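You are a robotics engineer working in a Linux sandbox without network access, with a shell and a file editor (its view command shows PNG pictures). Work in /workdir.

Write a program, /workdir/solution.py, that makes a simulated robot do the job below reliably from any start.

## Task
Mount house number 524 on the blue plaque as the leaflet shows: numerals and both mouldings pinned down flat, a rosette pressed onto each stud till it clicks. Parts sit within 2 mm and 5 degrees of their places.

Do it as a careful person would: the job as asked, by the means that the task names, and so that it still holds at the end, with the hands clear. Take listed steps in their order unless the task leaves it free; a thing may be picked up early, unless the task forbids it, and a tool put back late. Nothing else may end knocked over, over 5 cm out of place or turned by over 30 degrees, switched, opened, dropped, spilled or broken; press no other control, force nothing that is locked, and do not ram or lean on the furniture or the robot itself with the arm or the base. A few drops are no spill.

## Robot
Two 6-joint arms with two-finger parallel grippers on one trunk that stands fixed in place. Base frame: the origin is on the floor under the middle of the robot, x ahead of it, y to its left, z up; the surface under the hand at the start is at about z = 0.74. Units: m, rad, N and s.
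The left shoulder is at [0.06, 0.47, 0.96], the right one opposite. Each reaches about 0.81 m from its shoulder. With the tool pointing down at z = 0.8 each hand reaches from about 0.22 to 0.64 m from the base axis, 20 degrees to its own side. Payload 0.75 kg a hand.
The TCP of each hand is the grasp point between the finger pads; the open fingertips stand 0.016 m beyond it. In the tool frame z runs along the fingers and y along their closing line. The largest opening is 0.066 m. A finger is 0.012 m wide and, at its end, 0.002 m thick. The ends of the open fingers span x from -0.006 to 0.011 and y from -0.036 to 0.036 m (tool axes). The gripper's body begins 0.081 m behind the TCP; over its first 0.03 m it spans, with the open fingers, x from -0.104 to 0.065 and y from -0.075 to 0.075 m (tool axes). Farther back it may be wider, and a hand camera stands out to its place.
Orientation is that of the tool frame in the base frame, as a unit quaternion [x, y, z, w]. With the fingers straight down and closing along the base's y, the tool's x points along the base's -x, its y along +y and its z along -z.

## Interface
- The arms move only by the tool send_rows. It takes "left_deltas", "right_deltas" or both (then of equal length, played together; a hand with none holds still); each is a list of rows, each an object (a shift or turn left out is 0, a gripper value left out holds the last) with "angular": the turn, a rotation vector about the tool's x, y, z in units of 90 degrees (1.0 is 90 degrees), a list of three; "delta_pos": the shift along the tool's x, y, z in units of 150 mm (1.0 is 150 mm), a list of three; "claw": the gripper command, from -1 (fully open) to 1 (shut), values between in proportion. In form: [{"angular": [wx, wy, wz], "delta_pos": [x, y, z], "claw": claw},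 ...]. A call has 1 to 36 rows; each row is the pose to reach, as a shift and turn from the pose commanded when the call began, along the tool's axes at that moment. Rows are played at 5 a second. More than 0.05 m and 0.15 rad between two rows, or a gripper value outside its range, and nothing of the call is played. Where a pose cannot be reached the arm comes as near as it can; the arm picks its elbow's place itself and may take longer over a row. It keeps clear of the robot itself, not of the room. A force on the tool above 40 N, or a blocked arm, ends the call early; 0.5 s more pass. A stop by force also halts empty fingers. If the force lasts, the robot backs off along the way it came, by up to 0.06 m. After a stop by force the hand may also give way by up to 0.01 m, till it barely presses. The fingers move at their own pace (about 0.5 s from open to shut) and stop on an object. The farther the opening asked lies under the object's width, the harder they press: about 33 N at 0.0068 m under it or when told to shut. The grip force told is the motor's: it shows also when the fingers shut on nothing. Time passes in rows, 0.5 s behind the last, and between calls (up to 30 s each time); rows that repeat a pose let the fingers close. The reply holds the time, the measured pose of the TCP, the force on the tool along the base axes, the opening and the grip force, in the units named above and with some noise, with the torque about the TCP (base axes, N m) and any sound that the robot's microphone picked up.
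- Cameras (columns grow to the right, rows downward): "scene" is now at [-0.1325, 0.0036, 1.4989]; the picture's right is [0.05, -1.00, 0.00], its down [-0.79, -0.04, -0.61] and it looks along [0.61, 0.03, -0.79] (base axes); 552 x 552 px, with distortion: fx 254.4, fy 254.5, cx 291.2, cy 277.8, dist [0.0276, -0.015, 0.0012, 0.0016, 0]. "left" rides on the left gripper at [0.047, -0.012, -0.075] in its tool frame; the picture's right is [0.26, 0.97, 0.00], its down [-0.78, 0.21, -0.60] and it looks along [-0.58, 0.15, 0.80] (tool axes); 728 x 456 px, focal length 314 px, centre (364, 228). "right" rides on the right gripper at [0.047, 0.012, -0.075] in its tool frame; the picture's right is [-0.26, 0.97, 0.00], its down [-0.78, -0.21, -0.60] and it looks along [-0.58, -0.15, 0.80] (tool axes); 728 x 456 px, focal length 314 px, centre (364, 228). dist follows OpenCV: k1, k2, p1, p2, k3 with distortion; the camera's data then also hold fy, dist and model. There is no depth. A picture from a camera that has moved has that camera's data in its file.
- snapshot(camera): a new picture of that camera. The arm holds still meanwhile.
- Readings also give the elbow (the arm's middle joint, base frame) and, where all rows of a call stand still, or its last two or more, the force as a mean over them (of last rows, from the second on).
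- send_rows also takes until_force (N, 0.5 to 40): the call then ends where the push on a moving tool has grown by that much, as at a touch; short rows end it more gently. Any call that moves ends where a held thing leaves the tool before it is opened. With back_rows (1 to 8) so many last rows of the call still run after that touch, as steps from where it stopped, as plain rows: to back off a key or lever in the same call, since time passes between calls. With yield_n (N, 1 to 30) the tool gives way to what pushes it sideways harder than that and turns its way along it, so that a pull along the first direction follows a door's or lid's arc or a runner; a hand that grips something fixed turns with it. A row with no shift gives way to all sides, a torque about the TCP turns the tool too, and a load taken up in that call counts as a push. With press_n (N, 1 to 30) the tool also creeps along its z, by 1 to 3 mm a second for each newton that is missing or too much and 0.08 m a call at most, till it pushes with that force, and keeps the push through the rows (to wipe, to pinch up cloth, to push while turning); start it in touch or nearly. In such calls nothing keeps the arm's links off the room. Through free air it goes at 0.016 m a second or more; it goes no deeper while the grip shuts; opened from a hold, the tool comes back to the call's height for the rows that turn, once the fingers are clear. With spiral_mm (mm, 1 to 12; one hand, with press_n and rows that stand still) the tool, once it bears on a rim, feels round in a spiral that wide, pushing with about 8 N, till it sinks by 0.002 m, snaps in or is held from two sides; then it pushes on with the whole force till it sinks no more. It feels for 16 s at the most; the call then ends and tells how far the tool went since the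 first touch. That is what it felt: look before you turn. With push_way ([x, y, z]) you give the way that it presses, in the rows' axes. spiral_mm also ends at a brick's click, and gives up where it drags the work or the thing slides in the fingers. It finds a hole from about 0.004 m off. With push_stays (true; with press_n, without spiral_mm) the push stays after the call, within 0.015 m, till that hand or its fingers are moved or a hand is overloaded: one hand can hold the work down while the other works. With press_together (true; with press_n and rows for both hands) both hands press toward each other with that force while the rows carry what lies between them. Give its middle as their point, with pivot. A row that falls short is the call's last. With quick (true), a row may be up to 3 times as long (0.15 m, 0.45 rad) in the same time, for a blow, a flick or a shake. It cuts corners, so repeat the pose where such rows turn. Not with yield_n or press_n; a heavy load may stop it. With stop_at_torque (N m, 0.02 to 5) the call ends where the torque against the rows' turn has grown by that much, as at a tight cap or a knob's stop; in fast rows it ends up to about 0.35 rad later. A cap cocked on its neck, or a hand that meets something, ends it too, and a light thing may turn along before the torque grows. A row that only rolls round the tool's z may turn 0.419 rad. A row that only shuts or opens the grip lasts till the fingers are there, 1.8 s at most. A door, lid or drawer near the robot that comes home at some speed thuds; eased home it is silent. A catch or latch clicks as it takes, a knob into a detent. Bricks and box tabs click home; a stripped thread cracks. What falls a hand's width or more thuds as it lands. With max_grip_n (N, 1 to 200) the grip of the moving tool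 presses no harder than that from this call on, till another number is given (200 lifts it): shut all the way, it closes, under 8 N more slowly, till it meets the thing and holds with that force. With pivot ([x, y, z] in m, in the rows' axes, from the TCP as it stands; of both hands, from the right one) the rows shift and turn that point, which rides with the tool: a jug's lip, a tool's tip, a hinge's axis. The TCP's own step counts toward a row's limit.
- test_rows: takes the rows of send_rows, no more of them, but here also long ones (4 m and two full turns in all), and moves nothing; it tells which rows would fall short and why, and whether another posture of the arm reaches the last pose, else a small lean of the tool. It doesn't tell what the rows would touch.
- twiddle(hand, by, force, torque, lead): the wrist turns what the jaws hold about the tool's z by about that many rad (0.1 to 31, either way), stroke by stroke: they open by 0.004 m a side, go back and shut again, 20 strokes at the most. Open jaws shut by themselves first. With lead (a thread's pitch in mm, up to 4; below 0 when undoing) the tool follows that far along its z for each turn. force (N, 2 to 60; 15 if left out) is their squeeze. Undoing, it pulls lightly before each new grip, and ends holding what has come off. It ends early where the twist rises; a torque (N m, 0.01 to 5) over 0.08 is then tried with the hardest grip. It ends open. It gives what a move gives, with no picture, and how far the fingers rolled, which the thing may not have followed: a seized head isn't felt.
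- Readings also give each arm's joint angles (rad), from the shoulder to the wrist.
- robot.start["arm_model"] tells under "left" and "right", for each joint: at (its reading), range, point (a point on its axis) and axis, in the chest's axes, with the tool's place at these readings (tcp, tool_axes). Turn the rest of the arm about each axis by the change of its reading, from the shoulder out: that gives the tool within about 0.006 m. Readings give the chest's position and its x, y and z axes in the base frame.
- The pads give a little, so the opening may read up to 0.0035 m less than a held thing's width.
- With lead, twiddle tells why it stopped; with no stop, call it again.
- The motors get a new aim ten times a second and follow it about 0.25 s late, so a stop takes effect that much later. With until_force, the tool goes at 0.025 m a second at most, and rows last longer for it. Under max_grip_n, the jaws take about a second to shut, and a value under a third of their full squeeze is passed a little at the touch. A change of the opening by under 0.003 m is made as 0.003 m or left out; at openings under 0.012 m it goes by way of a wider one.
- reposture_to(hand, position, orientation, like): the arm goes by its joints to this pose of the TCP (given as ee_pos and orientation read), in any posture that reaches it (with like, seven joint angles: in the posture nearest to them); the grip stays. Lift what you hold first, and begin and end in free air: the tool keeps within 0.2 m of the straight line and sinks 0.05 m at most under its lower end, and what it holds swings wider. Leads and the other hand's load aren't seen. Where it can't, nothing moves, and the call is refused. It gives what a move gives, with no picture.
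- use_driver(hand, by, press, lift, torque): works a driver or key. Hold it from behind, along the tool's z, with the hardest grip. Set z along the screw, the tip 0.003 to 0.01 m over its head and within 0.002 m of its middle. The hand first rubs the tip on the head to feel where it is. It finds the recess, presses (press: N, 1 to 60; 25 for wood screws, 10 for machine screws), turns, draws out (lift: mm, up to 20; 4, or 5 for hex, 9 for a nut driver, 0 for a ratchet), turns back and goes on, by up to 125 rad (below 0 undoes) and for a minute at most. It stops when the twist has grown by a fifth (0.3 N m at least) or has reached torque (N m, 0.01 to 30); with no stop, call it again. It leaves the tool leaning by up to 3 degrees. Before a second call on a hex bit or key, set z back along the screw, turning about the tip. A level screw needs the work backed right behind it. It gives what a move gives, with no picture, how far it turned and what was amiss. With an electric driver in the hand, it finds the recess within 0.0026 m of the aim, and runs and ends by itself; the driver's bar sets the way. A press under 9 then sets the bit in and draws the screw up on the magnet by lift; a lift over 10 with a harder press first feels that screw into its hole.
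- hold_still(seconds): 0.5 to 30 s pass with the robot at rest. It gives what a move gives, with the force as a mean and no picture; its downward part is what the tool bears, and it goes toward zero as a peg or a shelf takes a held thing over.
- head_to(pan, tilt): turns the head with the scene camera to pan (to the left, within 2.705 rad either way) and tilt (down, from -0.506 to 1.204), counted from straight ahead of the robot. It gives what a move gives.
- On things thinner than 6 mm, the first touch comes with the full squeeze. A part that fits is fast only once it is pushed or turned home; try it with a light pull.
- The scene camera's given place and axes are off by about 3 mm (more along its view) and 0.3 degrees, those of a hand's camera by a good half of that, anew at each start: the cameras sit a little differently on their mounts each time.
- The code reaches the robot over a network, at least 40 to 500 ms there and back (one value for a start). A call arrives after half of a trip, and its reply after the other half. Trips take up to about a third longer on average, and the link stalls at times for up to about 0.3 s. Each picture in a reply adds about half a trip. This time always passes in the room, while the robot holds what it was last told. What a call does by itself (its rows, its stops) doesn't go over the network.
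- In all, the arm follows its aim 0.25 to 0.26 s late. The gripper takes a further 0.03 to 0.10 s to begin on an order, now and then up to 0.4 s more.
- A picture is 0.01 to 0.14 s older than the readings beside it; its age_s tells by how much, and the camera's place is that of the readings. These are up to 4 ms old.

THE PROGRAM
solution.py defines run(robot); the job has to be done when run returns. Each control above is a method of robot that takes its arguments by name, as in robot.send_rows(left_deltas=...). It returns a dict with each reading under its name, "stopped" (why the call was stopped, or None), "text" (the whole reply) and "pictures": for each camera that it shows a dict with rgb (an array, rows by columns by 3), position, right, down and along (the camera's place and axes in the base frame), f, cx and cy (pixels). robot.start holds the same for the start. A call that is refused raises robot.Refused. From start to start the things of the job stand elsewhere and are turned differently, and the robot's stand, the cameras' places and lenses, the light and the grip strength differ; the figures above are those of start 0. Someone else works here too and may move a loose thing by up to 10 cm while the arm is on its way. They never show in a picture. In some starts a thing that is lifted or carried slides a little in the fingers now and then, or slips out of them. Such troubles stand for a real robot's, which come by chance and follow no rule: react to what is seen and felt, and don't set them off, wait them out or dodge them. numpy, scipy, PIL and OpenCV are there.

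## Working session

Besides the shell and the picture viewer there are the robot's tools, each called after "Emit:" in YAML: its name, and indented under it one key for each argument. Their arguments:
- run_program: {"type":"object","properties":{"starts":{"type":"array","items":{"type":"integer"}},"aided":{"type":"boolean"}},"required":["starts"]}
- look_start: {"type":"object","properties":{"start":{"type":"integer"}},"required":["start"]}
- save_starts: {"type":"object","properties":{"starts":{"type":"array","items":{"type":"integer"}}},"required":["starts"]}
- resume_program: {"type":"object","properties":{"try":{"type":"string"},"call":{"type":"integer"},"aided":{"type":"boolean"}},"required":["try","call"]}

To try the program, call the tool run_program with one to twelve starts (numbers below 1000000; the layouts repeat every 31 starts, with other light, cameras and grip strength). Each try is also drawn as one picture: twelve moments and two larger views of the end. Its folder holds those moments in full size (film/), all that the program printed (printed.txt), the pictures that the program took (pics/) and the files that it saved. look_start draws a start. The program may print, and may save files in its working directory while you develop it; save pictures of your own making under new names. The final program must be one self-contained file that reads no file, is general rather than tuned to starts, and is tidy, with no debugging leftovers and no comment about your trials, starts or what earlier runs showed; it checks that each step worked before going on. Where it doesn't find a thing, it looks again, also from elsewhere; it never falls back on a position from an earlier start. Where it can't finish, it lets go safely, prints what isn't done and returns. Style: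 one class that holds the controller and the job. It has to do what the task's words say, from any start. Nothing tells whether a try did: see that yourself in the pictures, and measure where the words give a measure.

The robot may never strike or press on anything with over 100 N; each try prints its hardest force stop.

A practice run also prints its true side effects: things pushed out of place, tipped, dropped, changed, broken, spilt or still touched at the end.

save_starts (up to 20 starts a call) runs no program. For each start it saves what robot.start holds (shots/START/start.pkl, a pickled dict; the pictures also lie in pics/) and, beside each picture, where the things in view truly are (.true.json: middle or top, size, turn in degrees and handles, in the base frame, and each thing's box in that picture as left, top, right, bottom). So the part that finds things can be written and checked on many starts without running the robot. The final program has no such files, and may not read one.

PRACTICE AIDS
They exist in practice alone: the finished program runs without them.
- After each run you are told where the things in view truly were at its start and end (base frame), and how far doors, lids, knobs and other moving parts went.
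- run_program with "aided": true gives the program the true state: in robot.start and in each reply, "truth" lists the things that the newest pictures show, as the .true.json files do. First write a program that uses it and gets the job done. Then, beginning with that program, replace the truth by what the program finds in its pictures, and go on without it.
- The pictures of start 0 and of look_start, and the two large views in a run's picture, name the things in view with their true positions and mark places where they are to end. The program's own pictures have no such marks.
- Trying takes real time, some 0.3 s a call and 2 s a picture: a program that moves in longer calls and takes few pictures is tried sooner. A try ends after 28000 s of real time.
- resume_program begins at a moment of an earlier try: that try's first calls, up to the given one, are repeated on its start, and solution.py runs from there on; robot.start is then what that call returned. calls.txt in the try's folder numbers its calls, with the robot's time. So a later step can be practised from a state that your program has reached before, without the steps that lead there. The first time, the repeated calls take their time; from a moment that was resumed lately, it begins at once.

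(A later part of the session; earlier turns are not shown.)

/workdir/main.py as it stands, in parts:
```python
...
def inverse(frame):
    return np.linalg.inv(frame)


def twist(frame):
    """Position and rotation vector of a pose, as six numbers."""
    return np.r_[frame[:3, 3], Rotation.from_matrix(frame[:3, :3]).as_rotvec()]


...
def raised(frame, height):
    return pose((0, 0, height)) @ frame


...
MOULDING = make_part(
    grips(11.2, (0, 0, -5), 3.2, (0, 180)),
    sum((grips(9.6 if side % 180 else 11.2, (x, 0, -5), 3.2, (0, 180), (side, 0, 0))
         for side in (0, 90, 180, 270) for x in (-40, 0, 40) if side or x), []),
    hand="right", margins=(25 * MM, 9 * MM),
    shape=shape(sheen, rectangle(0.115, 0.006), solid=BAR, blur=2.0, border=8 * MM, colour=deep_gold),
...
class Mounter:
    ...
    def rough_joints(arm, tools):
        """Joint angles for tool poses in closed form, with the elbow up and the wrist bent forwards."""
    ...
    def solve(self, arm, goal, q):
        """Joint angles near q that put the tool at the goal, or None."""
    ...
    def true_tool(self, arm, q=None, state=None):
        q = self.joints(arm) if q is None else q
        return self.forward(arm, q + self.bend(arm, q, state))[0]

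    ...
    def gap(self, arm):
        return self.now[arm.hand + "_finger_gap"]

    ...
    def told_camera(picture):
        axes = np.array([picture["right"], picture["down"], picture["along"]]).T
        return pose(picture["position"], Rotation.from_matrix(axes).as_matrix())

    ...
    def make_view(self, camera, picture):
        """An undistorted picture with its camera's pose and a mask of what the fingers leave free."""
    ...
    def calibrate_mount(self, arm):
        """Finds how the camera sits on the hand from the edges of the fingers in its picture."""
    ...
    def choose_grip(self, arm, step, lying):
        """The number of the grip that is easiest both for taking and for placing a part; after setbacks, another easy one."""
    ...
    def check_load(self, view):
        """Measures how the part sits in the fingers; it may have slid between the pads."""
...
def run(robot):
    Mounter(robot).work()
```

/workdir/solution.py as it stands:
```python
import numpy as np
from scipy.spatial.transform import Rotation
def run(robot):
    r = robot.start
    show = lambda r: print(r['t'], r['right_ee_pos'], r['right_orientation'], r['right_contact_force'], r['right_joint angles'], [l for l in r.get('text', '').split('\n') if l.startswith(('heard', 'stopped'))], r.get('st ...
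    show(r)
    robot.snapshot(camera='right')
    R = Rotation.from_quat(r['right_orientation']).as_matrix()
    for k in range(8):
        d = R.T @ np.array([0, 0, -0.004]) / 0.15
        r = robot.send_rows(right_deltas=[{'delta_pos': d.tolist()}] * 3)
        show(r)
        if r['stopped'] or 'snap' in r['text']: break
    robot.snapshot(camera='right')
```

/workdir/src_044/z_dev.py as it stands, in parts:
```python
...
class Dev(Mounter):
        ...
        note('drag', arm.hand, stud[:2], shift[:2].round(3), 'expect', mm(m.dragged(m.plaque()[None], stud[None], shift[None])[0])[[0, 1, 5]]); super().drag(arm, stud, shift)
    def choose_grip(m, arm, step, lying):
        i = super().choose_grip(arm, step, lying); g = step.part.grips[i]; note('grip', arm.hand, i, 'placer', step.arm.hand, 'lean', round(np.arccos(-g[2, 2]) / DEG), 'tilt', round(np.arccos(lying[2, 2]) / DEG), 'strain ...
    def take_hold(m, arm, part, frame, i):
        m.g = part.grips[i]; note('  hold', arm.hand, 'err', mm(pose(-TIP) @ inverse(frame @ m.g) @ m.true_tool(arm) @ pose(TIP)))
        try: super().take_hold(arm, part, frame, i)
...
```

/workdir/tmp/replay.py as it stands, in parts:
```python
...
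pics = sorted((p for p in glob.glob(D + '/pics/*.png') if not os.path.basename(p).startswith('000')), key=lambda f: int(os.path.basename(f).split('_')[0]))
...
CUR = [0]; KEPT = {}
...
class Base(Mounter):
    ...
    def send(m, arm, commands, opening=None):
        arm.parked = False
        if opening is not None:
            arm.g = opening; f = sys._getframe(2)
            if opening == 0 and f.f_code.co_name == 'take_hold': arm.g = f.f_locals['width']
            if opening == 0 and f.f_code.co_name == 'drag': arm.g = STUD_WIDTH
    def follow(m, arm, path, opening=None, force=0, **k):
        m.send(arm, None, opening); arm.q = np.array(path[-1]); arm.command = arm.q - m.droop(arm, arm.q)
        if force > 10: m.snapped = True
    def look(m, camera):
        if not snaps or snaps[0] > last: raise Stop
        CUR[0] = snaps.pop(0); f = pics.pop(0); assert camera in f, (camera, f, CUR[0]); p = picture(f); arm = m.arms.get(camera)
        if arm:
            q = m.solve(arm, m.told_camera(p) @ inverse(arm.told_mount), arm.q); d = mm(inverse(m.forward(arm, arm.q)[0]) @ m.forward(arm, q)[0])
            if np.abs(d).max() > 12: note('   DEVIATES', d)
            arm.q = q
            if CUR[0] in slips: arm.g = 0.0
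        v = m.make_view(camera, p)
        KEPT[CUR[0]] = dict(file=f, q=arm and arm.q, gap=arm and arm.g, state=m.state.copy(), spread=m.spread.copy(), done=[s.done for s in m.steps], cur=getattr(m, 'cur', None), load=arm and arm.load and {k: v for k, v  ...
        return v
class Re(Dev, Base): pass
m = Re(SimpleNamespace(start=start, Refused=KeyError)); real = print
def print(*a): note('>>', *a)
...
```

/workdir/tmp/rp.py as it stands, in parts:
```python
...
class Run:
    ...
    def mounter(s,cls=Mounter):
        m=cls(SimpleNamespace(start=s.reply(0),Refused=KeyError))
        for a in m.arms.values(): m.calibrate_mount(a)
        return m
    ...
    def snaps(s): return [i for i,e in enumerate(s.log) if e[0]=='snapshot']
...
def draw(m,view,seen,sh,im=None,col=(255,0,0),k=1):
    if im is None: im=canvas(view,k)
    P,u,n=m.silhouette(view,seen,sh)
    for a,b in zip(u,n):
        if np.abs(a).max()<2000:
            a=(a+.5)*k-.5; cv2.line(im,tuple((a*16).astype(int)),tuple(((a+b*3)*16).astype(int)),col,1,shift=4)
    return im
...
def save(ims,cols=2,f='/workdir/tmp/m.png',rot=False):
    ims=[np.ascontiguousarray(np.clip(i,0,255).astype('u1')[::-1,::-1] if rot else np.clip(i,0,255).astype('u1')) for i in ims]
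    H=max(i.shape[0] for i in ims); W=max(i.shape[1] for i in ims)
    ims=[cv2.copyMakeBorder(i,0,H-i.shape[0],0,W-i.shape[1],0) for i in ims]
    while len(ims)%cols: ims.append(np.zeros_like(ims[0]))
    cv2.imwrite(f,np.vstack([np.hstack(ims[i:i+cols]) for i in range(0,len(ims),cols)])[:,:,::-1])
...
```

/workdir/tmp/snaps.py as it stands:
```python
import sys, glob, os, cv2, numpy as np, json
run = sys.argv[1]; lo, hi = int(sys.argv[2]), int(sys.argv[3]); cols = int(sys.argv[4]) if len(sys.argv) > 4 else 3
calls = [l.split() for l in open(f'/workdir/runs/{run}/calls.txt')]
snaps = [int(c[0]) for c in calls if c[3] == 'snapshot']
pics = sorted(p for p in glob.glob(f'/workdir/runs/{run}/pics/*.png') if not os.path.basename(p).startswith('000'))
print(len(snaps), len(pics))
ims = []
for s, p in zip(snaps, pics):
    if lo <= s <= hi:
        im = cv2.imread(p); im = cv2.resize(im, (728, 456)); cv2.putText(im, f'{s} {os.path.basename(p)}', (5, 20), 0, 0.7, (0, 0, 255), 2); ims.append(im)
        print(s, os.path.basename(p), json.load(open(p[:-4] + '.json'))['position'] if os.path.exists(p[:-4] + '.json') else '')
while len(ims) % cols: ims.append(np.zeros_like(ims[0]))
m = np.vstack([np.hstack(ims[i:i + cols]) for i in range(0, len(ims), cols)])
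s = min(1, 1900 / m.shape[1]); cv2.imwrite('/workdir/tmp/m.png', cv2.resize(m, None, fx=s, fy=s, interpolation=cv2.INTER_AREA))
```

```bash
cd /workdir && python3 - <<'E'
s = open('tmp/replay.py').read()
s = s.replace("class Re(Dev, Base)", '''    def choose_grip(m, arm, step, lying):
        tool = m.true_tool(arm, m.solve(arm, m.told_camera(json.load(open(pics[1][:-4] + '.json'))) @ inverse(arm.told_mount), m.rough_joints(arm, m.told_camera(json.load(open(pics[1][:-4] + '.json'))) @ inverse(arm.told_mount))))
        return int(np.argmin([np.linalg.norm(twist(inverse(raised(lying @ g, 0.02)) @ tool) * [1, 1, 1, .1, .1, .1]) for g in step.part.grips]))
class Re(Dev, Base)''')
s = s.replace("q = m.solve(arm, m.told_camera(p) @ inverse(arm.told_mount), arm.q)", "T = m.told_camera(p) @ inverse(arm.told_mount); q = m.solve(arm, T, m.rough_joints(arm, T))")
open('tmp/replay.py', 'w').write(s)
E
time python3 tmp/replay.py 045_start88 200; grep -v "creep\|sink\|wiggle" runs/045_start88/notes.txt | sed -n '/lower moulding/,$p' | cut -c1-170; grep DEVIATES runs/045_start88/notes.txt | head; tail -3 runs/045_start88/notes.txt
```

```text
  94 ===== lower moulding t 0.0
  97   plaque r rings 3 sup 0.94 n 915 d [ 3.8  3.1 -0.8 -0.1 -0.4 -0.2] at [ 487.2  100.7 -160.2]
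  99   plaque r rings 2 sup 0.82 n 355 d [0.2 0.4 0.2 0.1 0.  0. ] at [ 488.1  102.4 -160.2]
 101   plaque r rings 2 sup 0.94 n 850 d [-0.9 -0.9 -0.  -0.2 -0.   0. ] at [ 489.   104.3 -160.1]
 103   plaque r rings 4 sup 0.95 n 917 d [ 0.4  0.  -0.1  0.1 -0.   0. ] at [ 488.   102.9 -160.2]
 105   spot sup 0.94 n 271 sides [  8   7 122 134] [ 619.5 -167.8  764.7   -0.     0.1    6.6]
 105 drag right [0.14  0.046] [-0.06  -0.222] expect [ 396.1  -88.4 -142.8]
 108   plaque r rings 2 sup 0.95 n 834 d [ 0.4  0.2  0.   0.1 -0.  -0. ] at [ 487.8  102.7 -160.3]
 118    DEVIATES [-21.  -86.3  -0.3   0.3   0.1 179.5]
 118   plaque r rings 2 sup 0.87 n 643 d [-6.6  3.9 -0.   0.  -0.3 -2.2] at [ 403.4  -87.5 -145. ]
 118 grip right 5 placer right lean 16 tilt 0 strain 1.56 0.64
 118 in step right True
 120   refine pick sup 0.97 n 326 sides [  8   8 160 152] [ 619.  -166.6  764.6   -0.    -0.1    6.5] d [-0.3  1.2 -0.2  0.  -0.2 -0.1]
 123   refine pick sup 0.85 n 193 sides [  8   0  78 109] [ 619.9 -167.4  763.3   -0.2   -0.1    6.5] d [ 0.8 -0.9 -1.3 -0.2 -0.  -0. ]
 123   hold right err [-0. -0. -0. -0. -0.  0.]
 123   gap 0.0112 F [-0.3, -0.3, 0.0]
 127   recognise sup 0.99 n 131 sides [ 6  0 29 97] [ 620.  -167.8  814.3    0.1    0.6    6.1] tilt 1 [(1, 0.99, 1.05), (180, 0.98, 0.51)]
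 127   load sup 0.99 [ 6  0 28 98] [0.2 0.2 0.6 0.  1.1 0.2] gap 0.0112
 129   load sup 0.92 [ 6  0 28 89] [0.1 0.3 0.1 0.  1.5 0.2] gap 0.0112
 129   plaque r rings 0 sup 0.97 n 246 d [ 0.7 -0.4  0.4 -0.1  0.   0. ] at [ 401.   -88.  -145.1]
 132   load sup 1.00 [ 6  0 28 99] [ 0.1  0.3 -0.1  0.   1.5  0.3] gap 0.0112
 132   plaque r rings 0 sup 0.96 n 267 d [ 0.4 -0.6  0.4 -0.   0.   0.1] at [ 401.5  -87.2 -145. ]
 137   load sup 0.99 [ 5  0 30 97] [ 0.2 -0.8  3.4  0.   2.2 -0.1] gap 0.0112
 137   plaque r rings 0 sup 0.96 n 260 d [-0.4 -0.   0.2  0.  -0.  -0. ] at [ 402.5  -86.6 -145. ]
 139   load sup 0.98 [ 6  0 27 98] [ 0.2 -0.7  3.2 -0.   2.4 -0. ] gap 0.0112
 139   plaque r rings 0 sup 0.96 n 284 d [ 0.4  0.   0.1 -0.1 -0.  -0. ] at [ 402.1  -86.7 -145. ]
 142   load sup 0.99 [ 6  0 28 98] [ 0.3 -0.8  3.3 -0.   2.4 -0. ] gap 0.0112
 142   plaque r rings 0 sup 0.96 n 276 d [ 0. -0.  0.  0. -0.  0.] at [ 402.3  -86.7 -145. ]
 147   load sup 1.00 [ 5  0 30 98] [ 0.5 -1.   3.3 -0.   4.2 -0.2] gap 0.0112
 147   plaque r rings 0 sup 0.96 n 260 d [-0.3  0.1 -0.   0.  -0.   0. ] at [ 402.5  -86.6 -145. ]
 149   load sup 0.93 [ 5  0 23 96] [ 0.5 -0.8  3.1 -0.   4.3 -0.2] gap 0.0112
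 149   plaque r rings 0 sup 0.97 n 283 d [-0.   0.1 -0.  -0.   0.  -0.1] at [ 402.5  -86.5 -145. ]
 152   load sup 1.00 [ 5  0 31 99] [ 0.5 -1.   3.3 -0.   4.2 -0.1] gap 0.0112
 152   plaque r rings 0 sup 0.98 n 278 d [ 0.2 -0.1  0.1  0.1 -0.   0.1] at [ 402.4  -86.6 -145. ]
 157   load sup 1.00 [ 4  0 30 99] [ 0.7 -1.   3.  -0.   6.1 -0.3] gap 0.0112
 157   plaque r rings 0 sup 0.97 n 263 d [ 0.1  0.1  0.2  0.1  0.  -0. ] at [ 402.3  -86.7 -145. ]
 159   load sup 0.95 [ 4  0 28 95] [ 0.7 -1.   2.9 -0.   6.1 -0.2] gap 0.0112
 159   plaque r rings 0 sup 0.96 n 255 d [-0.1 -0.1 -0.  -0.  -0.  -0. ] at [ 402.2  -86.5 -145.1]
 162   load sup 0.98 [ 4  0 29 98] [ 0.7 -1.   2.9 -0.   6.2 -0.2] gap 0.0112
 162   plaque r rings 0 sup 0.96 n 273 d [ 0.1 -0.1  0.   0.   0.   0. ] at [ 402.2  -86.4 -145. ]
 167   load sup 0.98 [ 4  0 30 97] [ 0.8 -1.1  2.8 -0.1  7.3 -0.3] gap 0.0112
 167   plaque r rings 0 sup 0.97 n 262 d [-0.2  0.   0.   0.1 -0.  -0. ] at [ 402.2  -86.4 -145.1]
 169   load sup 0.90 [ 4  0 22 94] [ 0.8 -1.1  3.  -0.   7.5 -0.3] gap 0.0112
 169   plaque r rings 0 sup 0.97 n 253 d [ 0.1  0.1  0.1 -0.  -0.  -0. ] at [ 402.1  -86.5 -145.1]
 172   load sup 0.99 [ 4  0 30 98] [ 0.8 -1.1  2.8 -0.   7.6 -0.2] gap 0.0112
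 172   plaque r rings 0 sup 0.98 n 286 d [-0.  -0.  -0.   0.1  0.   0. ] at [ 402.1  -86.5 -145.1]
 177   load sup 0.99 [ 5  0 29 99] [ 0.6 -1.1  2.7  0.   9.5  0.2] gap 0.0112
 177   plaque r rings 0 sup 0.98 n 263 d [ 0.1  0.  -0.2  0.1  0.  -0. ] at [ 401.9  -86.7 -145.1]
 179   load sup 0.93 [ 5  0 26 94] [ 0.6 -1.   2.3  0.   9.7  0.3] gap 0.0112
 179   plaque r rings 0 sup 0.98 n 279 d [ 0.   0.3  0.  -0.   0.  -0. ] at [ 401.9  -87.  -145.1]
 182   load sup 1.00 [ 5  0 31 99] [ 0.6 -1.   2.3  0.   9.8  0.3] gap 0.0112
 182   plaque r rings 0 sup 0.97 n 278 d [ 0.1 -0.4  0.1  0.   0.   0. ] at [ 401.5  -86.8 -145.1]
 187   load sup 0.98 [ 4  0 31 96] [ 0.7 -1.1  2.3  0.  11.4  0.2] gap 0.0112
 187   plaque r rings 0 sup 0.96 n 258 d [-0.2  0.2 -0.   0.1  0.   0. ] at [ 401.7  -87.  -145.1]
 189   load sup 0.96 [ 4  0 30 94] [ 0.7 -1.1  2.3  0.  11.4  0.1] gap 0.0112
 189   plaque r rings 0 sup 0.97 n 287 d [-0.3  0.2  0.  -0.   0.1 -0. ] at [ 401.8  -87.2 -145.1]
 192   load sup 1.00 [ 4  0 32 98] [ 0.7 -1.1  2.2  0.  11.5  0.2] gap 0.0112
 192   plaque r rings 0 sup 0.98 n 285 d [ 0.3  0.  -0.   0.   0.   0. ] at [ 401.5  -87.5 -145.1]
 197   load sup 1.00 [ 4  0 33 98] [ 0.9 -1.3  2.2 -0.  13.3 -0. ] gap 0.0112
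 197   plaque r rings 0 sup 0.97 n 266 d [-0.3 -0.2 -0.1  0.  -0.   0. ] at [ 401.6  -87.3 -145.1]
 199   load sup 0.90 [ 4  0 30 87] [ 1.  -1.2  2.6  0.  13.   0. ] gap 0.0112
 199   plaque r rings 0 sup 0.98 n 261 d [ 0.4  0.   0.2  0.  -0.  -0.1] at [ 401.2  -87.6 -145.1]
 118    DEVIATES [-21.  -86.3  -0.3   0.3   0.1 179.5]
 199   load sup 0.90 [ 4  0 30 87] [ 1.  -1.2  2.6  0.  13.   0. ] gap 0.0112
 199   plaque r rings 0 sup 0.98 n 261 d [ 0.4  0.   0.2  0.  -0.  -0.1] at [ 401.2  -87.6 -145.1]
 199     creep aim [ 3. -0. 15.] at [ 3. -0. 15.  0. -0. -0.] F 0.0
real	0m24.008s
user	0m23.594s
sys	0m0.591s
```

```bash
cd /workdir && cat > tmp/kp.py <<'E'
"""views of a replayed run"""
from rp import *
class Kept:
    def __init__(s, run, cls=Mounter):
        s.k = pickle.load(open(f'/workdir/runs/{run}/kept.pkl', 'rb'))
        start = pickle.load(open(f'/workdir/shots/{run.split("start")[1]}/start.pkl', 'rb'))
        s.m = m = cls(SimpleNamespace(start=start, Refused=KeyError))
        for a in m.arms.values(): m.calibrate_mount(a)
    def view(s, i, restore=True):
        e, m = s.k[i], s.m; f = e['file']; c = f[:-4].split('_')[-1]
        if restore:
            m.state, m.spread, m.trays = e['state'].copy(), e['spread'].copy(), e['trays']
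            for x, d in zip(m.steps, e['done']): x.done = d
            if c in m.arms: m.arms[c].load = e['load'] and SimpleNamespace(part=m.steps[e['cur']].part, **e['load'])
        m.joints = lambda arm: e['q']; m.gap = lambda arm: e['gap']
        return m.make_view(c, dict(json.load(open(f[:-4] + '.json')), rgb=cv2.imread(f)[:, :, ::-1].copy()))
E
cat > tmp/t30.py <<'E'
from kp import *
K = Kept('045_start88'); m = K.m; ims = []
for i in (127, 132, 137, 197):
    v = K.view(i); m.check_load(v); l = v.arm.load
    im = draw(m, v, inverse(v.arm.mount) @ l.held, MOULDING.shape, k=3)
    ims.append(im[:1000, 700:1300])
save(ims, 4)
E
cd tmp && python3 t30.py
```

```text
(no output)
```

View /workdir/tmp/m.png

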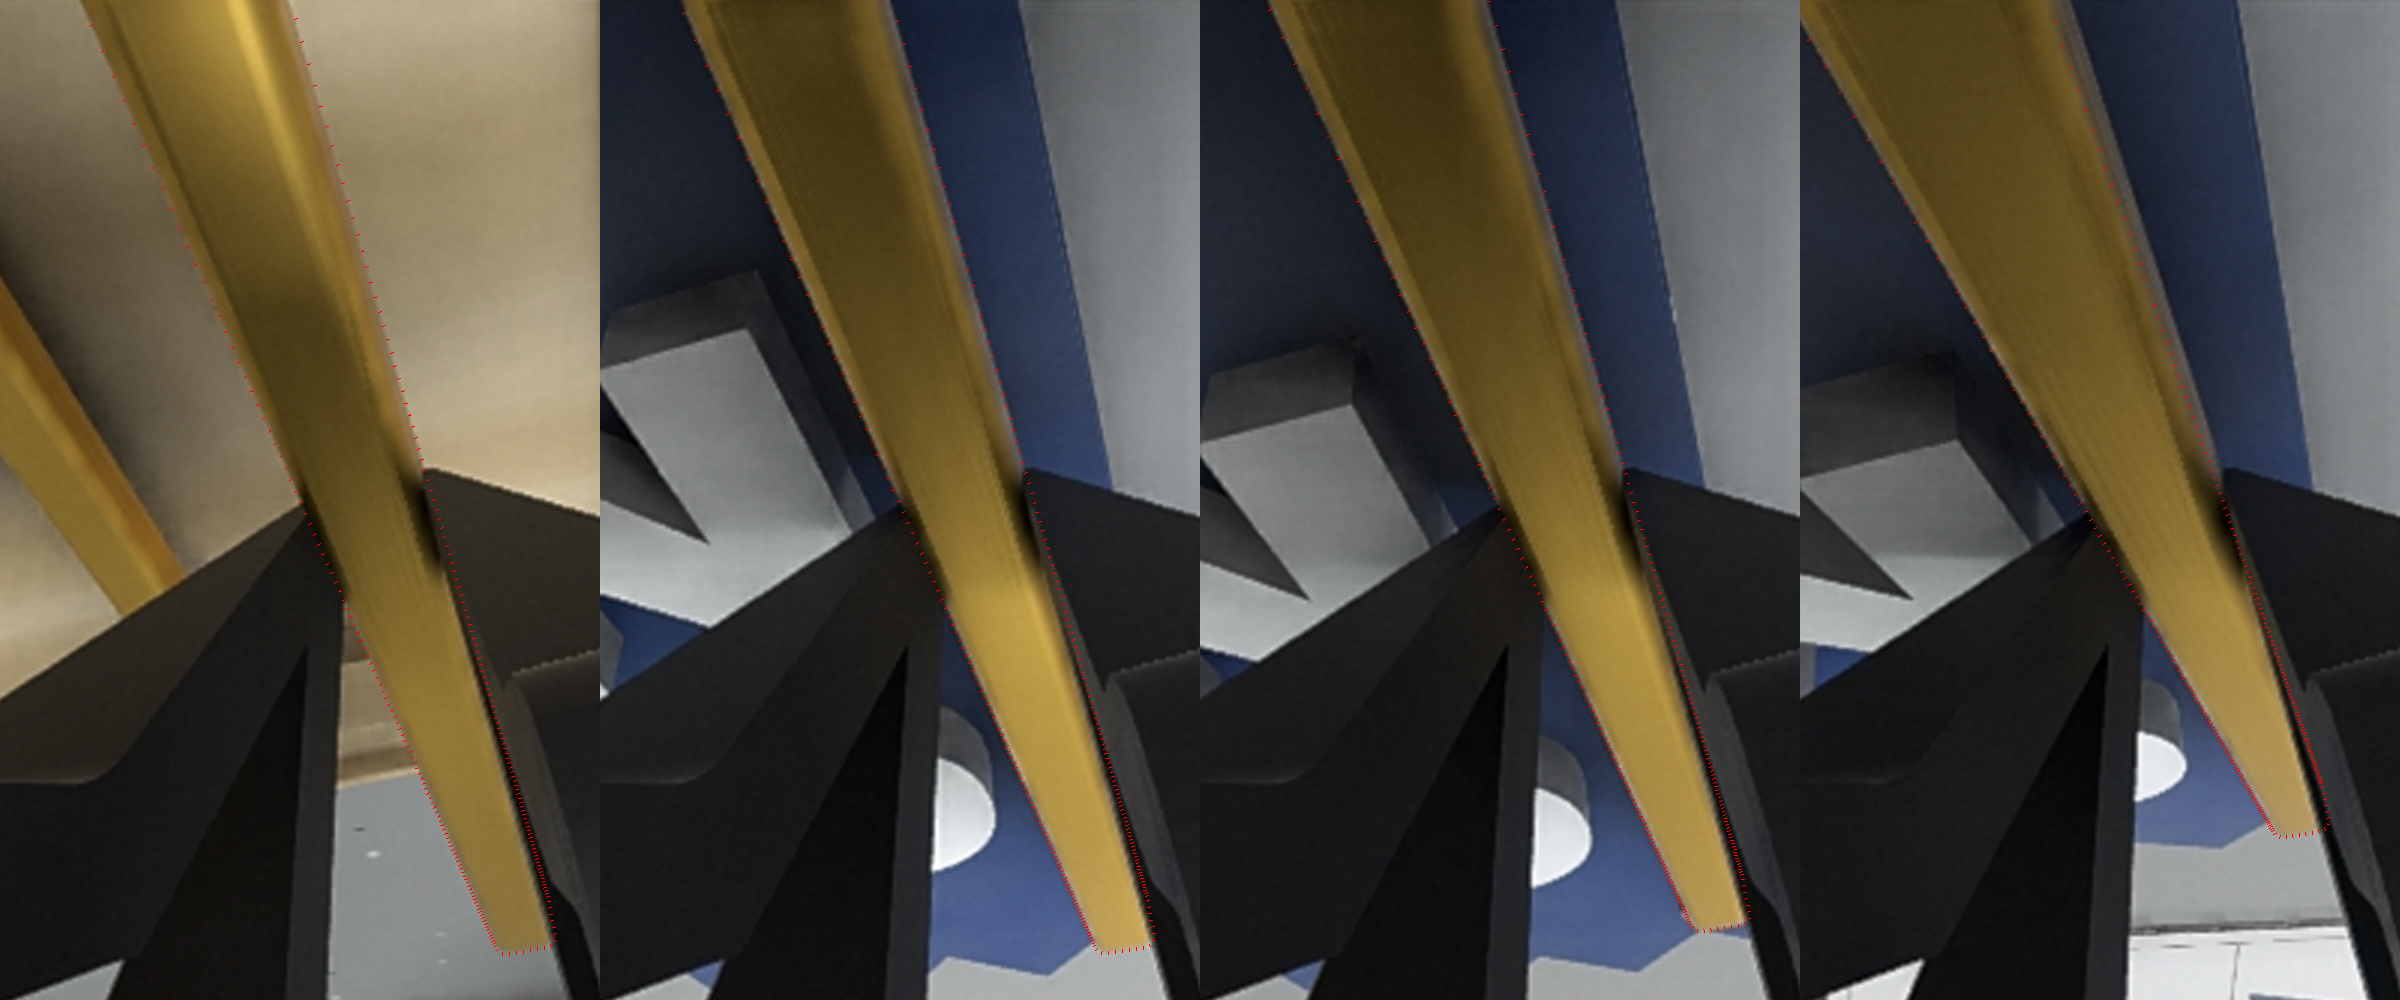

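```bash
cd /workdir && cat > tmp/t31.py <<'E'
import glob, re, numpy as np
np.set_printoptions(suppress=True, linewidth=200, precision=2)
rows = []
for f in sorted(glob.glob('/workdir/runs/0[34]*_start*/notes.txt')):
    n = int(f.split('/')[-2][:3])
    if n < 34 or n == 45: continue
    txt = open(f).read()
    for sec in txt.split('=====')[1:]:
        if 'moulding' not in sec.split('\n')[0]: continue
        for hold in sec.split('hold ')[1:]:
            L = [np.array(x.split(), float) for x in re.findall(r'load sup \S+ \[[^\]]*\] \[([^\]]*)\]', hold)]
            if len(L) < 3: continue
            L = np.array(L); att = len(re.findall(r'creep aim \[[^\]]* 15\.? *\]', hold))
            rows.append((f.split('/')[-2], att, L))
print(len(rows), np.bincount([r[1] for r in rows]))
F = np.array([r[2][0] for r in rows]); print('first mean', F.mean(0), 'sd', F.std(0), 'pct', np.percentile(F[:, 1], [2, 10, 50, 90, 98]))
A = np.vstack([r[2] for r in rows]); print('all y', np.percentile(A[:, 1], [1, 5, 25, 50, 75, 95, 99]), 'z', np.percentile(A[:, 2], [1, 5, 25, 50, 75, 95, 99]))
print('corr y z', np.corrcoef(A[:, 1], A[:, 2])[0, 1])
for n, att, L in rows:
    if att >= 3 or np.abs(L[:, 1] - .2).max() > .9: print(n, att, 'y', L[:, 1].min(), L[:, 1].max(), 'z', L[:, 2].min(), L[:, 2].max(), 'x', L[:, 0].min(), L[:, 0].max(), 'pitch', L[:, 4].min(), L[:, 4].max())
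E
python3 tmp/t31.py
```

```text
94 [ 0 71 10  5  0  2  0  0  0  1  0  0  0  0  0  0  0  0  5]
first mean [-0.23  0.17 -0.66  0.    0.29  0.08] sd [1.63 0.25 1.35 0.02 0.81 0.17] pct [-0.37  0.    0.2   0.4   0.76]
all y [-1.   -0.3   0.1   0.3   0.5   1.36  2.15] z [-9.35 -8.46 -2.9  -1.1   0.    2.2   4.1 ]
corr y z -0.2911019070596272
034_start40 3 y 0.4 0.7 z -0.9 0.4 x 0.1 5.8 pitch -0.9 0.7
035_start10 3 y -0.5 -0.1 z -2.8 0.7 x 0.1 2.2 pitch -0.2 0.8
035_start10 2 y 0.3 1.7 z -4.5 1.7 x -0.1 1.5 pitch -0.7 4.2
035_start29 18 y 0.5 2.2 z -3.4 2.3 x -14.0 4.5 pitch -0.7 25.1
035_start29 18 y -0.3 0.8 z -5.8 -0.7 x -6.7 -0.5 pitch 0.0 4.1
035_start29 18 y -0.4 0.4 z -1.6 4.0 x -10.9 1.7 pitch 0.1 30.5
035_start29 18 y -1.2 0.4 z -1.3 8.0 x 5.4 11.7 pitch -26.7 -2.7
036_start1 1 y -0.9 0.2 z 0.2 0.4 x 1.6 7.8 pitch -1.2 -0.7
036_start25 9 y 0.4 1.1 z 0.0 1.1 x -3.3 -3.2 pitch -0.1 1.6
036_start29 1 y -1.6 -0.8 z -2.5 -1.7 x -0.9 5.1 pitch 1.3 2.2
036_start29 18 y -0.3 0.9 z -12.0 -4.2 x -0.7 17.3 pitch 1.5 6.0
036_start29 3 y -0.5 0.7 z -5.2 5.4 x 7.0 22.9 pitch 4.0 5.8
036_start29 5 y -0.1 0.6 z -4.6 -1.0 x -1.1 -0.5 pitch 2.5 9.9
037_start51 5 y -0.7 0.5 z -1.6 3.4 x 0.7 7.2 pitch -8.9 -0.2
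037_start52 1 y -0.9 0.2 z -0.3 4.0 x 0.6 1.2 pitch -3.4 0.2
044_start75 3 y 0.1 0.5 z -1.4 -0.1 x -0.7 5.5 pitch 0.0 3.3
044_start77 3 y -0.0 0.5 z -6.1 -3.0 x -8.2 -1.3 pitch -0.8 3.3
```

```bash
cd /workdir && cat runs/045_start84/printed.txt | head -12; cat runs/045_start84/calls.txt | awk '{printf "%s%s ", ($4=="snapshot"?$1:""), ($4=="snapshot"?"S":($4=="send_rows"?"r":$4))} END{print ""}' | tr -d '\n' | sed 's/r r/rr/g; s/r r/rr/g'; echo; python3 tmp/replay.py 045_start84 240; grep -v "creep\|sink\|wiggle" runs/045_start84/notes.txt | sed -n '/upper moulding/,$p' | cut -c1-170 | head -40
```

```text
numeral 5: mounted
numeral 2: mounted
numeral 4: mounted
lower moulding: mounted
upper moulding: stopped in row 8 (right hand): the held thing left the tool; the commanded pose is now the measured one; trying again
upper moulding: the part did not find its place; trying again
upper moulding: the part did not find its place; trying again
upper moulding: out of reach; trying again
upper moulding: out of reach; trying again
upper moulding: out of reach; trying again
upper moulding: out of reach; trying again
upper moulding: out of reach; trying again
reposture_to rreposture_to r 5S r 7S r 9S r 11S r 13S r 15S rr 18S rrrrrrrr 27S rr 30S rr 33S rrr 37S r 39S rr 42S rrr 46S rrrr 51S r 53S rr 56S rr 59S rrr 63S r 65S rr 68S rrr 72S rrrr 77S r 79S r 81S rr 84S rr 87S rrr 91S r 93S rr 96S rrr 100S rrrr 105S rr 108S r 110S r 112S r 114S r 116S rr 119S rrrrrrrr 128S rr 131S rrrrrrrr 140S rr 143S rr 146S rrrr 151S r 153S rr 156S rrr 160S rrrr 165S r 167S rr 170S rr 173S rrrrrrreposture_to r 182S rr 185S rr 188S rrr 192S r 194S rr 197S rrrrrr 204S r 206S rr 209S rrrr 214S r 216S rr 219S rrrr 224S r 226S rr 229S rrrr 234S r 236S rr 239S rrrr 244S r 246S rr 249S rrrr 254S r 256S rr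 259S rrrr 264S r 266S rr 269S rrrr 274S r 276S rr 279S rrrr 284S r 286S rrrr 291S rr 294S rrrr 299S r 301S rr 304S rrrr 309S r 311S rr 314S rrrr 319S r 321S rr 324S rrrr 329S r 331S rr 334S rrrr 339S r 341S rr 344S rrrr 349S r 351S rr 354S rrrr 359S r 361S rr 364S rrrr 369S r 371S rr 374S rrrr 379S r 381S rrrrrrrrrrrrrrrrrrrrrrreposture_to rrrrrrrrrrrrrrrrrrrrrr 
 165 ===== upper moulding t 0.0
 167   spot sup 0.90 n 302 sides [  8  14 150 136] [ 589.6 -367.6  768.3   -0.1   -0.1    0.6]
 167 grip right 3 placer right lean 0 tilt 0 strain 0.0 0.0
 170   refine pick sup 0.98 n 329 sides [  8   8 159 156] [ 590.6 -367.9  763.4   -0.1    0.1    0.6] d [ 0.9 -0.3 -4.9 -0.1  0.3  0. ]
 173   refine pick sup 0.82 n 186 sides [  8   0  74 104] [ 590.9 -368.7  762.    -0.3    0.1    0.6] d [ 0.3 -0.8 -1.4 -0.2 -0.  -0. ]
 173   hold right err [ 0. -0. -0.  0. -0. -0.]
 173   gap 0.0112 F [-0.4, 0.2, 0.2]
 182    DEVIATES [ 43.4  34.3 -89.1   0.1   0.2  25.4]
 182   recognise sup 0.02 n 3 sides [0 0 1 2] [ 548.7 -340.6  910.    -0.1   -0.1  -25.2] tilt 0 [(0, 0.02, 0.08), (180, 0.04, -0.21)]
 182   load None [-0.  0.  0.  0.  0.  0.] gap 0.0112
 182 in step right True
 185    DEVIATES [  89.9 -245.4   11.7   -1.7   -4.5   38.9]
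 185   load sup 0.60 [ 0  0  0 82] [ 0.6  2.7  6.2 -0.   4.5 -0.9] gap 0.0112
 185   plaque r None
 188    DEVIATES [-348.2  -99.2   49.1   -8.5   -7.2  -43.9]
 188   load sup 0.54 [ 0  0  0 75] [ 0.6  2.9  6.3 -0.   4.5 -0.9] gap 0.0112
 188   plaque r None
 192    DEVIATES [-348.6 -101.    57.3  -10.3   -6.4  -43.3]
 192   load None [ 0.6  2.9  6.3 -0.   4.5 -0.9] gap 0.0112
 192   plaque r None
 192 in step right True
 194 Traceback (most recent call last):
  File "/workdir/tmp/replay.py", line 47, in <module>
    try: m.work()
         ~~~~~~^^
  File "<string>", line 1793, in work
  File "<string>", line 30, in mount
  File "<string>", line 1739, in mount
  File "<string>", line 1605, in place
  File "<string>", line 1010, in find_plaque
  File "<string>", line 32, in survey
  File "<string>", line 974, in survey
  File "/workdir/tmp/replay.py", line 32, in look
    CUR[0] = snaps.pop(0); f = pics.pop(0); assert camera in f, (camera, f, CUR[0]); p = picture(f); arm = m.arms.get(camera)
                                                   ^^^^^^^^^^^
AssertionError: ('scene', '/workdir/runs/045_start84/pics/231_right.png', 194)
```

```bash
cd /workdir && python3 - <<'E'
s = open('tmp/replay.py').read()
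s = s.replace("            if CUR[0] in slips: arm.g = 0.0\n", "")
s = s.replace("        m.send(arm, None, opening); arm.q", "        if arm.load and CUR[0] in slips: slips.remove(CUR[0]); arm.g = 0.0; raise RuntimeError('slip')\n        m.send(arm, None, opening); arm.q")
open('tmp/replay.py', 'w').write(s)
E
python3 tmp/replay.py 045_start84 400 173; grep -v "creep\|sink\|wiggle\|plaque r" runs/045_start84/notes.txt | sed -n '/upper moulding/,$p' | cut -c1-190 | head -100; python3 tmp/snaps.py 045_start84 182 214 3 >/dev/null
```

```text
 165 ===== upper moulding t 0.0
 167   spot sup 0.90 n 302 sides [  8  14 150 136] [ 589.6 -367.6  768.3   -0.1   -0.1    0.6]
 167 grip right 3 placer right lean 0 tilt 0 strain 0.0 0.0
 170   refine pick sup 0.98 n 329 sides [  8   8 159 156] [ 590.6 -367.9  763.4   -0.1    0.1    0.6] d [ 0.9 -0.3 -4.9 -0.1  0.3  0. ]
 173   refine pick sup 0.82 n 186 sides [  8   0  74 104] [ 590.9 -368.7  762.    -0.3    0.1    0.6] d [ 0.3 -0.8 -1.4 -0.2 -0.  -0. ]
 173   hold right err [ 0. -0. -0.  0. -0. -0.]
 173   gap 0.0112 F [-0.4, 0.2, 0.2]
 173 >> upper moulding: slip; trying again
 173 recover
 182   spot sup 0.93 n 315 sides [  9   2 156 150] [ 606.3 -371.5  761.     3.8    2.4   -0.4]
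 182 grip right 4 placer right lean 8 tilt 4 strain 0.11 0.16
 185   recognise sup 0.95 n 319 sides [  0  11 155 153] [ 594.2 -368.8  762.8    7.4    1.4    0.2] tilt 8 [(8, 0.95, 1.01), (101, 0.95, 0.14), (173, 0.95, 0.1), (79, 0.96, 0.54)]
 185   spot sup 0.96 n 324 sides [  8   2 161 157] [ 611.3 -368.1  766.1    4.6    1.     0.2]
 188   refine pick sup 0.89 n 200 sides [  0   0 106  94] [ 610.9 -368.6  766.9    6.7    1.1    0.2] d [-0.4 -0.4  0.9  2.1  0.1 -0. ]
 188   hold right err [ 0.  0. -0. -0. -0. -0.]
 188   gap 0.0112 F [-0.4, 0.2, 0.2]
 192   recognise sup 0.79 n 100 sides [ 8  0  1 93] [ 610.7 -371.2  818.3    6.4    1.6   -0.4] tilt 7 [(7, 0.79, 0.85), (173, 0.99, 0.51)]
 192   load sup 0.80 [ 8  0  1 94] [ 0.1 -0.9 -0.6  0.   1.4  0.3] gap 0.0112
 194   load sup 0.81 [ 8  0 25 70] [ 0.1 -0.5 -0.3  0.   1.3  0.5] gap 0.0112
 197   load sup 0.86 [ 8  0  7 94] [ 0.1 -1.1 -0.6  0.   1.3  0.3] gap 0.0112
 204   load sup 0.99 [ 8  0 26 94] [-0.8 -1.7  1.7  0.   2.9  0.1] gap 0.0112
 206    DEVIATES [-41.3 -28.3  22.3  -1.7 -10.1 -29.5]
 209    DEVIATES [ -84.3 -108.8   71.3   -3.3  -14.5  -35.8]
 214    DEVIATES [ -87.4 -110.   117.6   -3.4  -15.3  -35.4]
 216 Traceback (most recent call last):
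  File "/workdir/tmp/replay.py", line 47, in <module>
    try: m.work()
         ~~~~~~^^
  File "<string>", line 1793, in work
  File "<string>", line 30, in mount
  File "<string>", line 1742, in mount
  File "<string>", line 1668, in inspect
  File "<string>", line 1010, in find_plaque
  File "<string>", line 32, in survey
  File "<string>", line 974, in survey
  File "/workdir/tmp/replay.py", line 33, in look
    CUR[0] = snaps.pop(0); f = pics.pop(0); assert camera in f, (camera, f, CUR[0]); p = picture(f); arm = m.arms.get(camera)
                                                   ^^^^^^^^^^^
AssertionError: ('scene', '/workdir/runs/045_start84/pics/254_right.png', 216)
```

View /workdir/tmp/m.png

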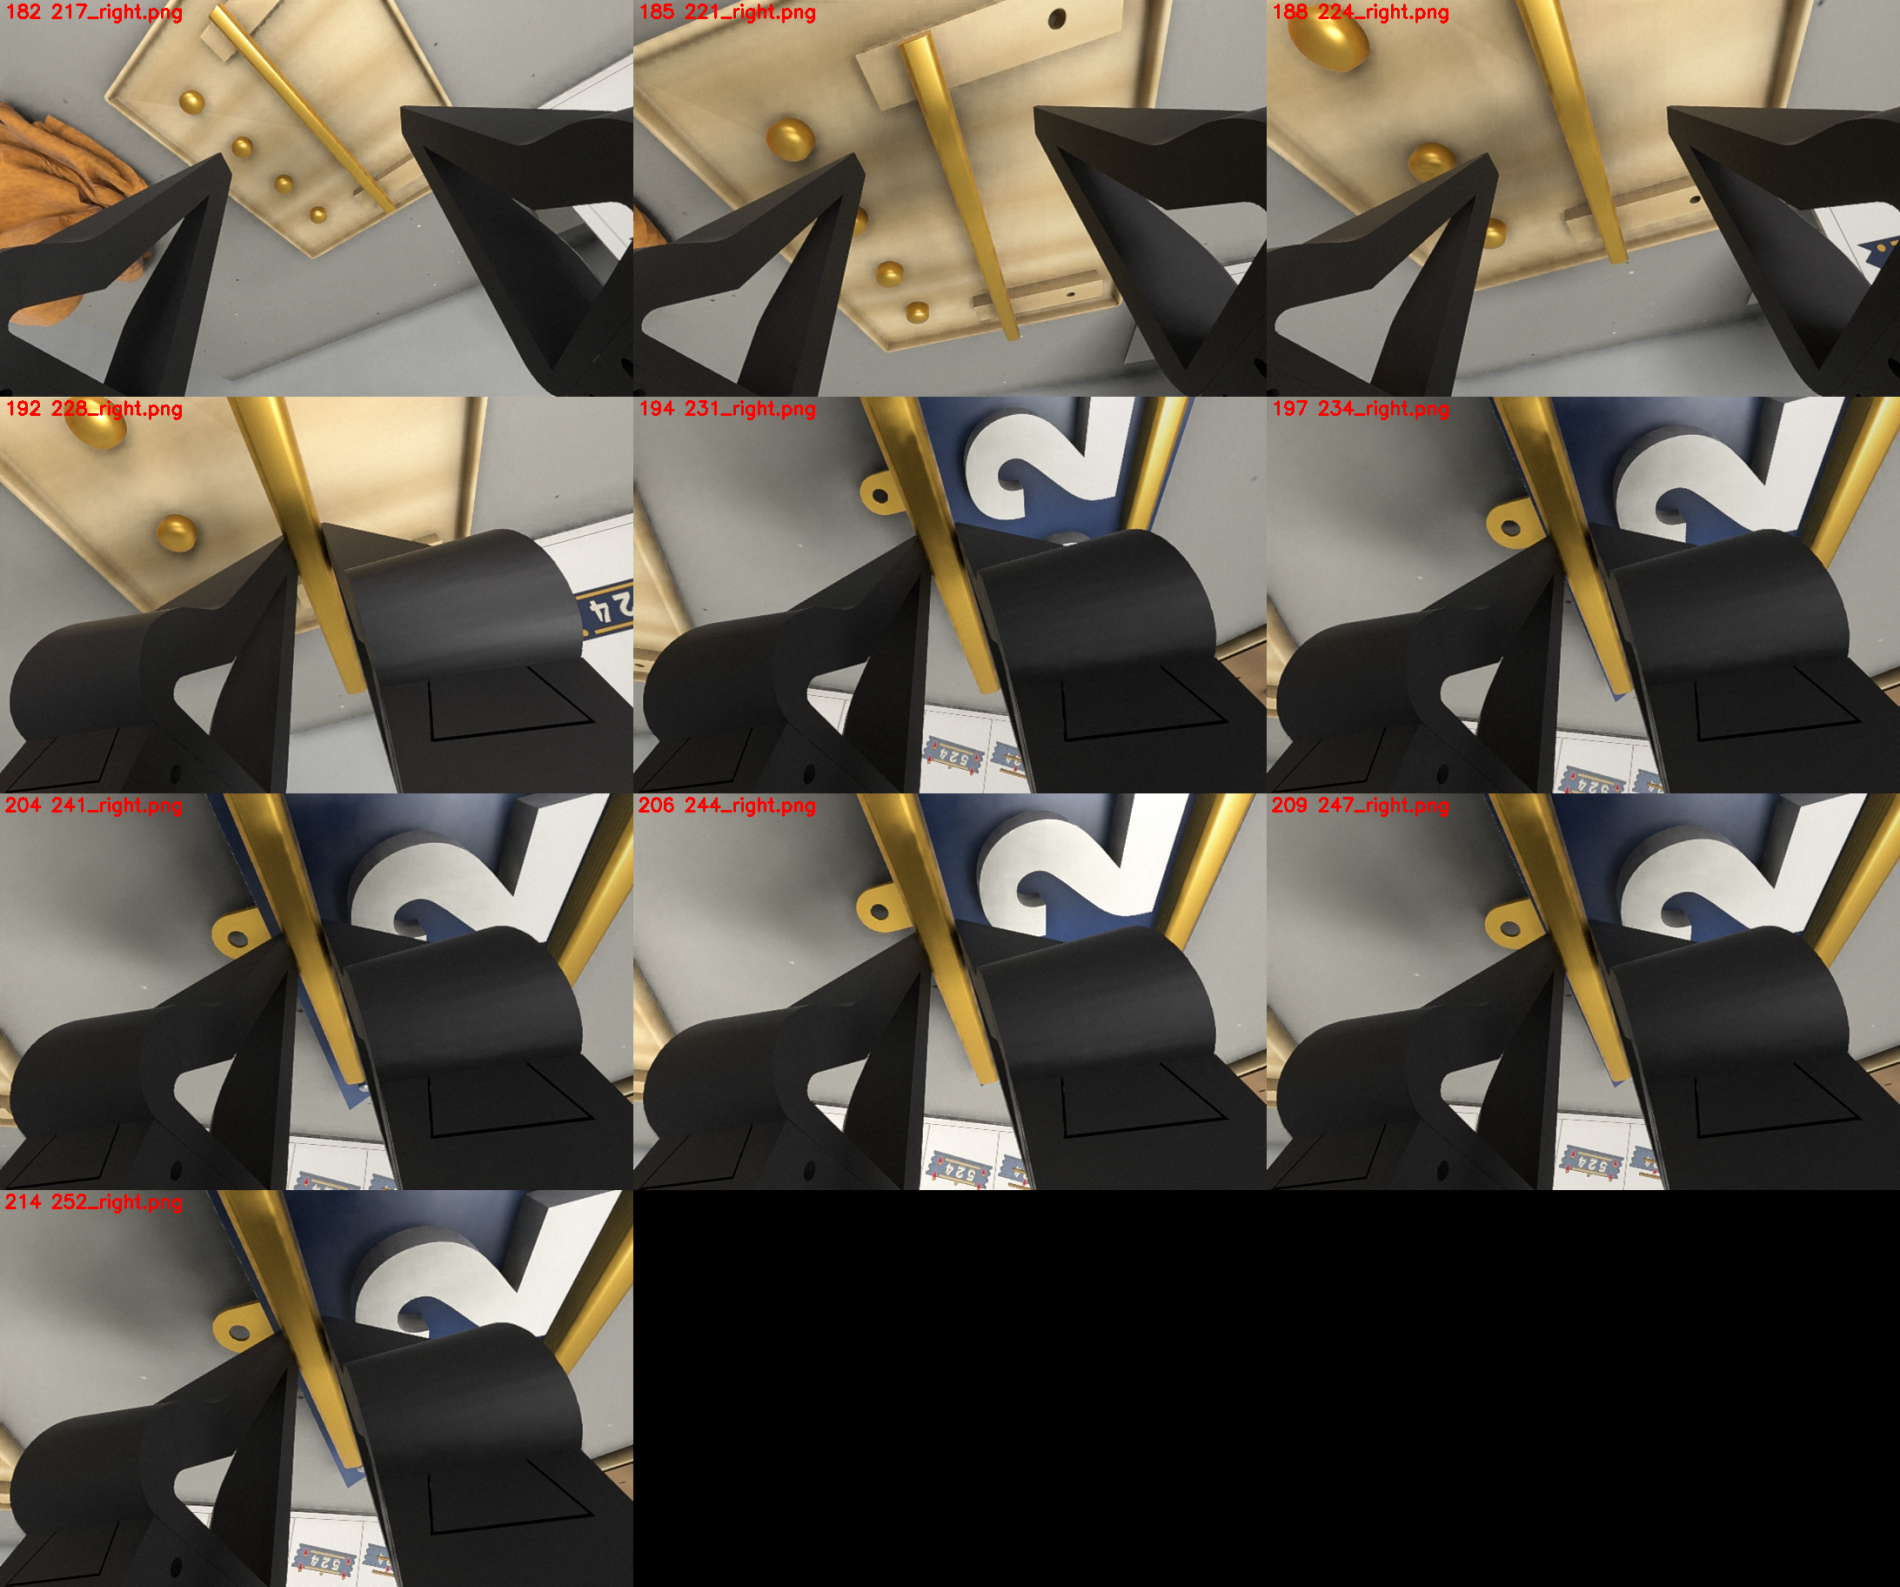

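```bash
cd /workdir && cat > tmp/t32.py <<'E'
"""collect held-moulding views from logged runs -> holds.pkl"""
from rp import *
out = []
for d in sorted(glob.glob('/workdir/runs/0[34]*_start*')):
    n = int(d.split('/')[-1][:3]); s = d.split('start')[-1]
    if n < 34 or n in (45, 47) or not os.path.exists(d + '/log.pkl'): continue
    try: R = Run(n, s); m = R.mounter()
    except Exception as e: print(d, e); continue
    cur = None
    for i in R.snaps():
        st = R.log[i][3]; c = R.log[i][1]['camera']
        l = c != 'scene' and st['arms'][c]['load']
        if not (l and st['step'] in (3, 4)):
            if cur: cur['next_done'] = None
            cur = None; continue
        if cur is None: cur = dict(run=d.split('/')[-1], hand=c, step=st['step'], mount=m.arms[c].mount, views=[]); out.append(cur)
        v = R.view(m, i); nxt = R.log[i + 1][3]
        cur['views'].append(dict(i=i, file=R.files[i, c], q=v.q, gap=m.gap(v.arm), load=l, state=nxt['state'], after=nxt['arms'][c]['load'], pic={k: x for k, x in R.log[i][2]['pictures'][c].items()}))
pickle.dump(out, open('holds.pkl', 'wb')); print(len(out), sum(len(h['views']) for h in out))
E
cd tmp && time python3 t32.py
```

```text
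123 785
real	0m28.450s
user	0m21.625s
sys	0m1.022s
```

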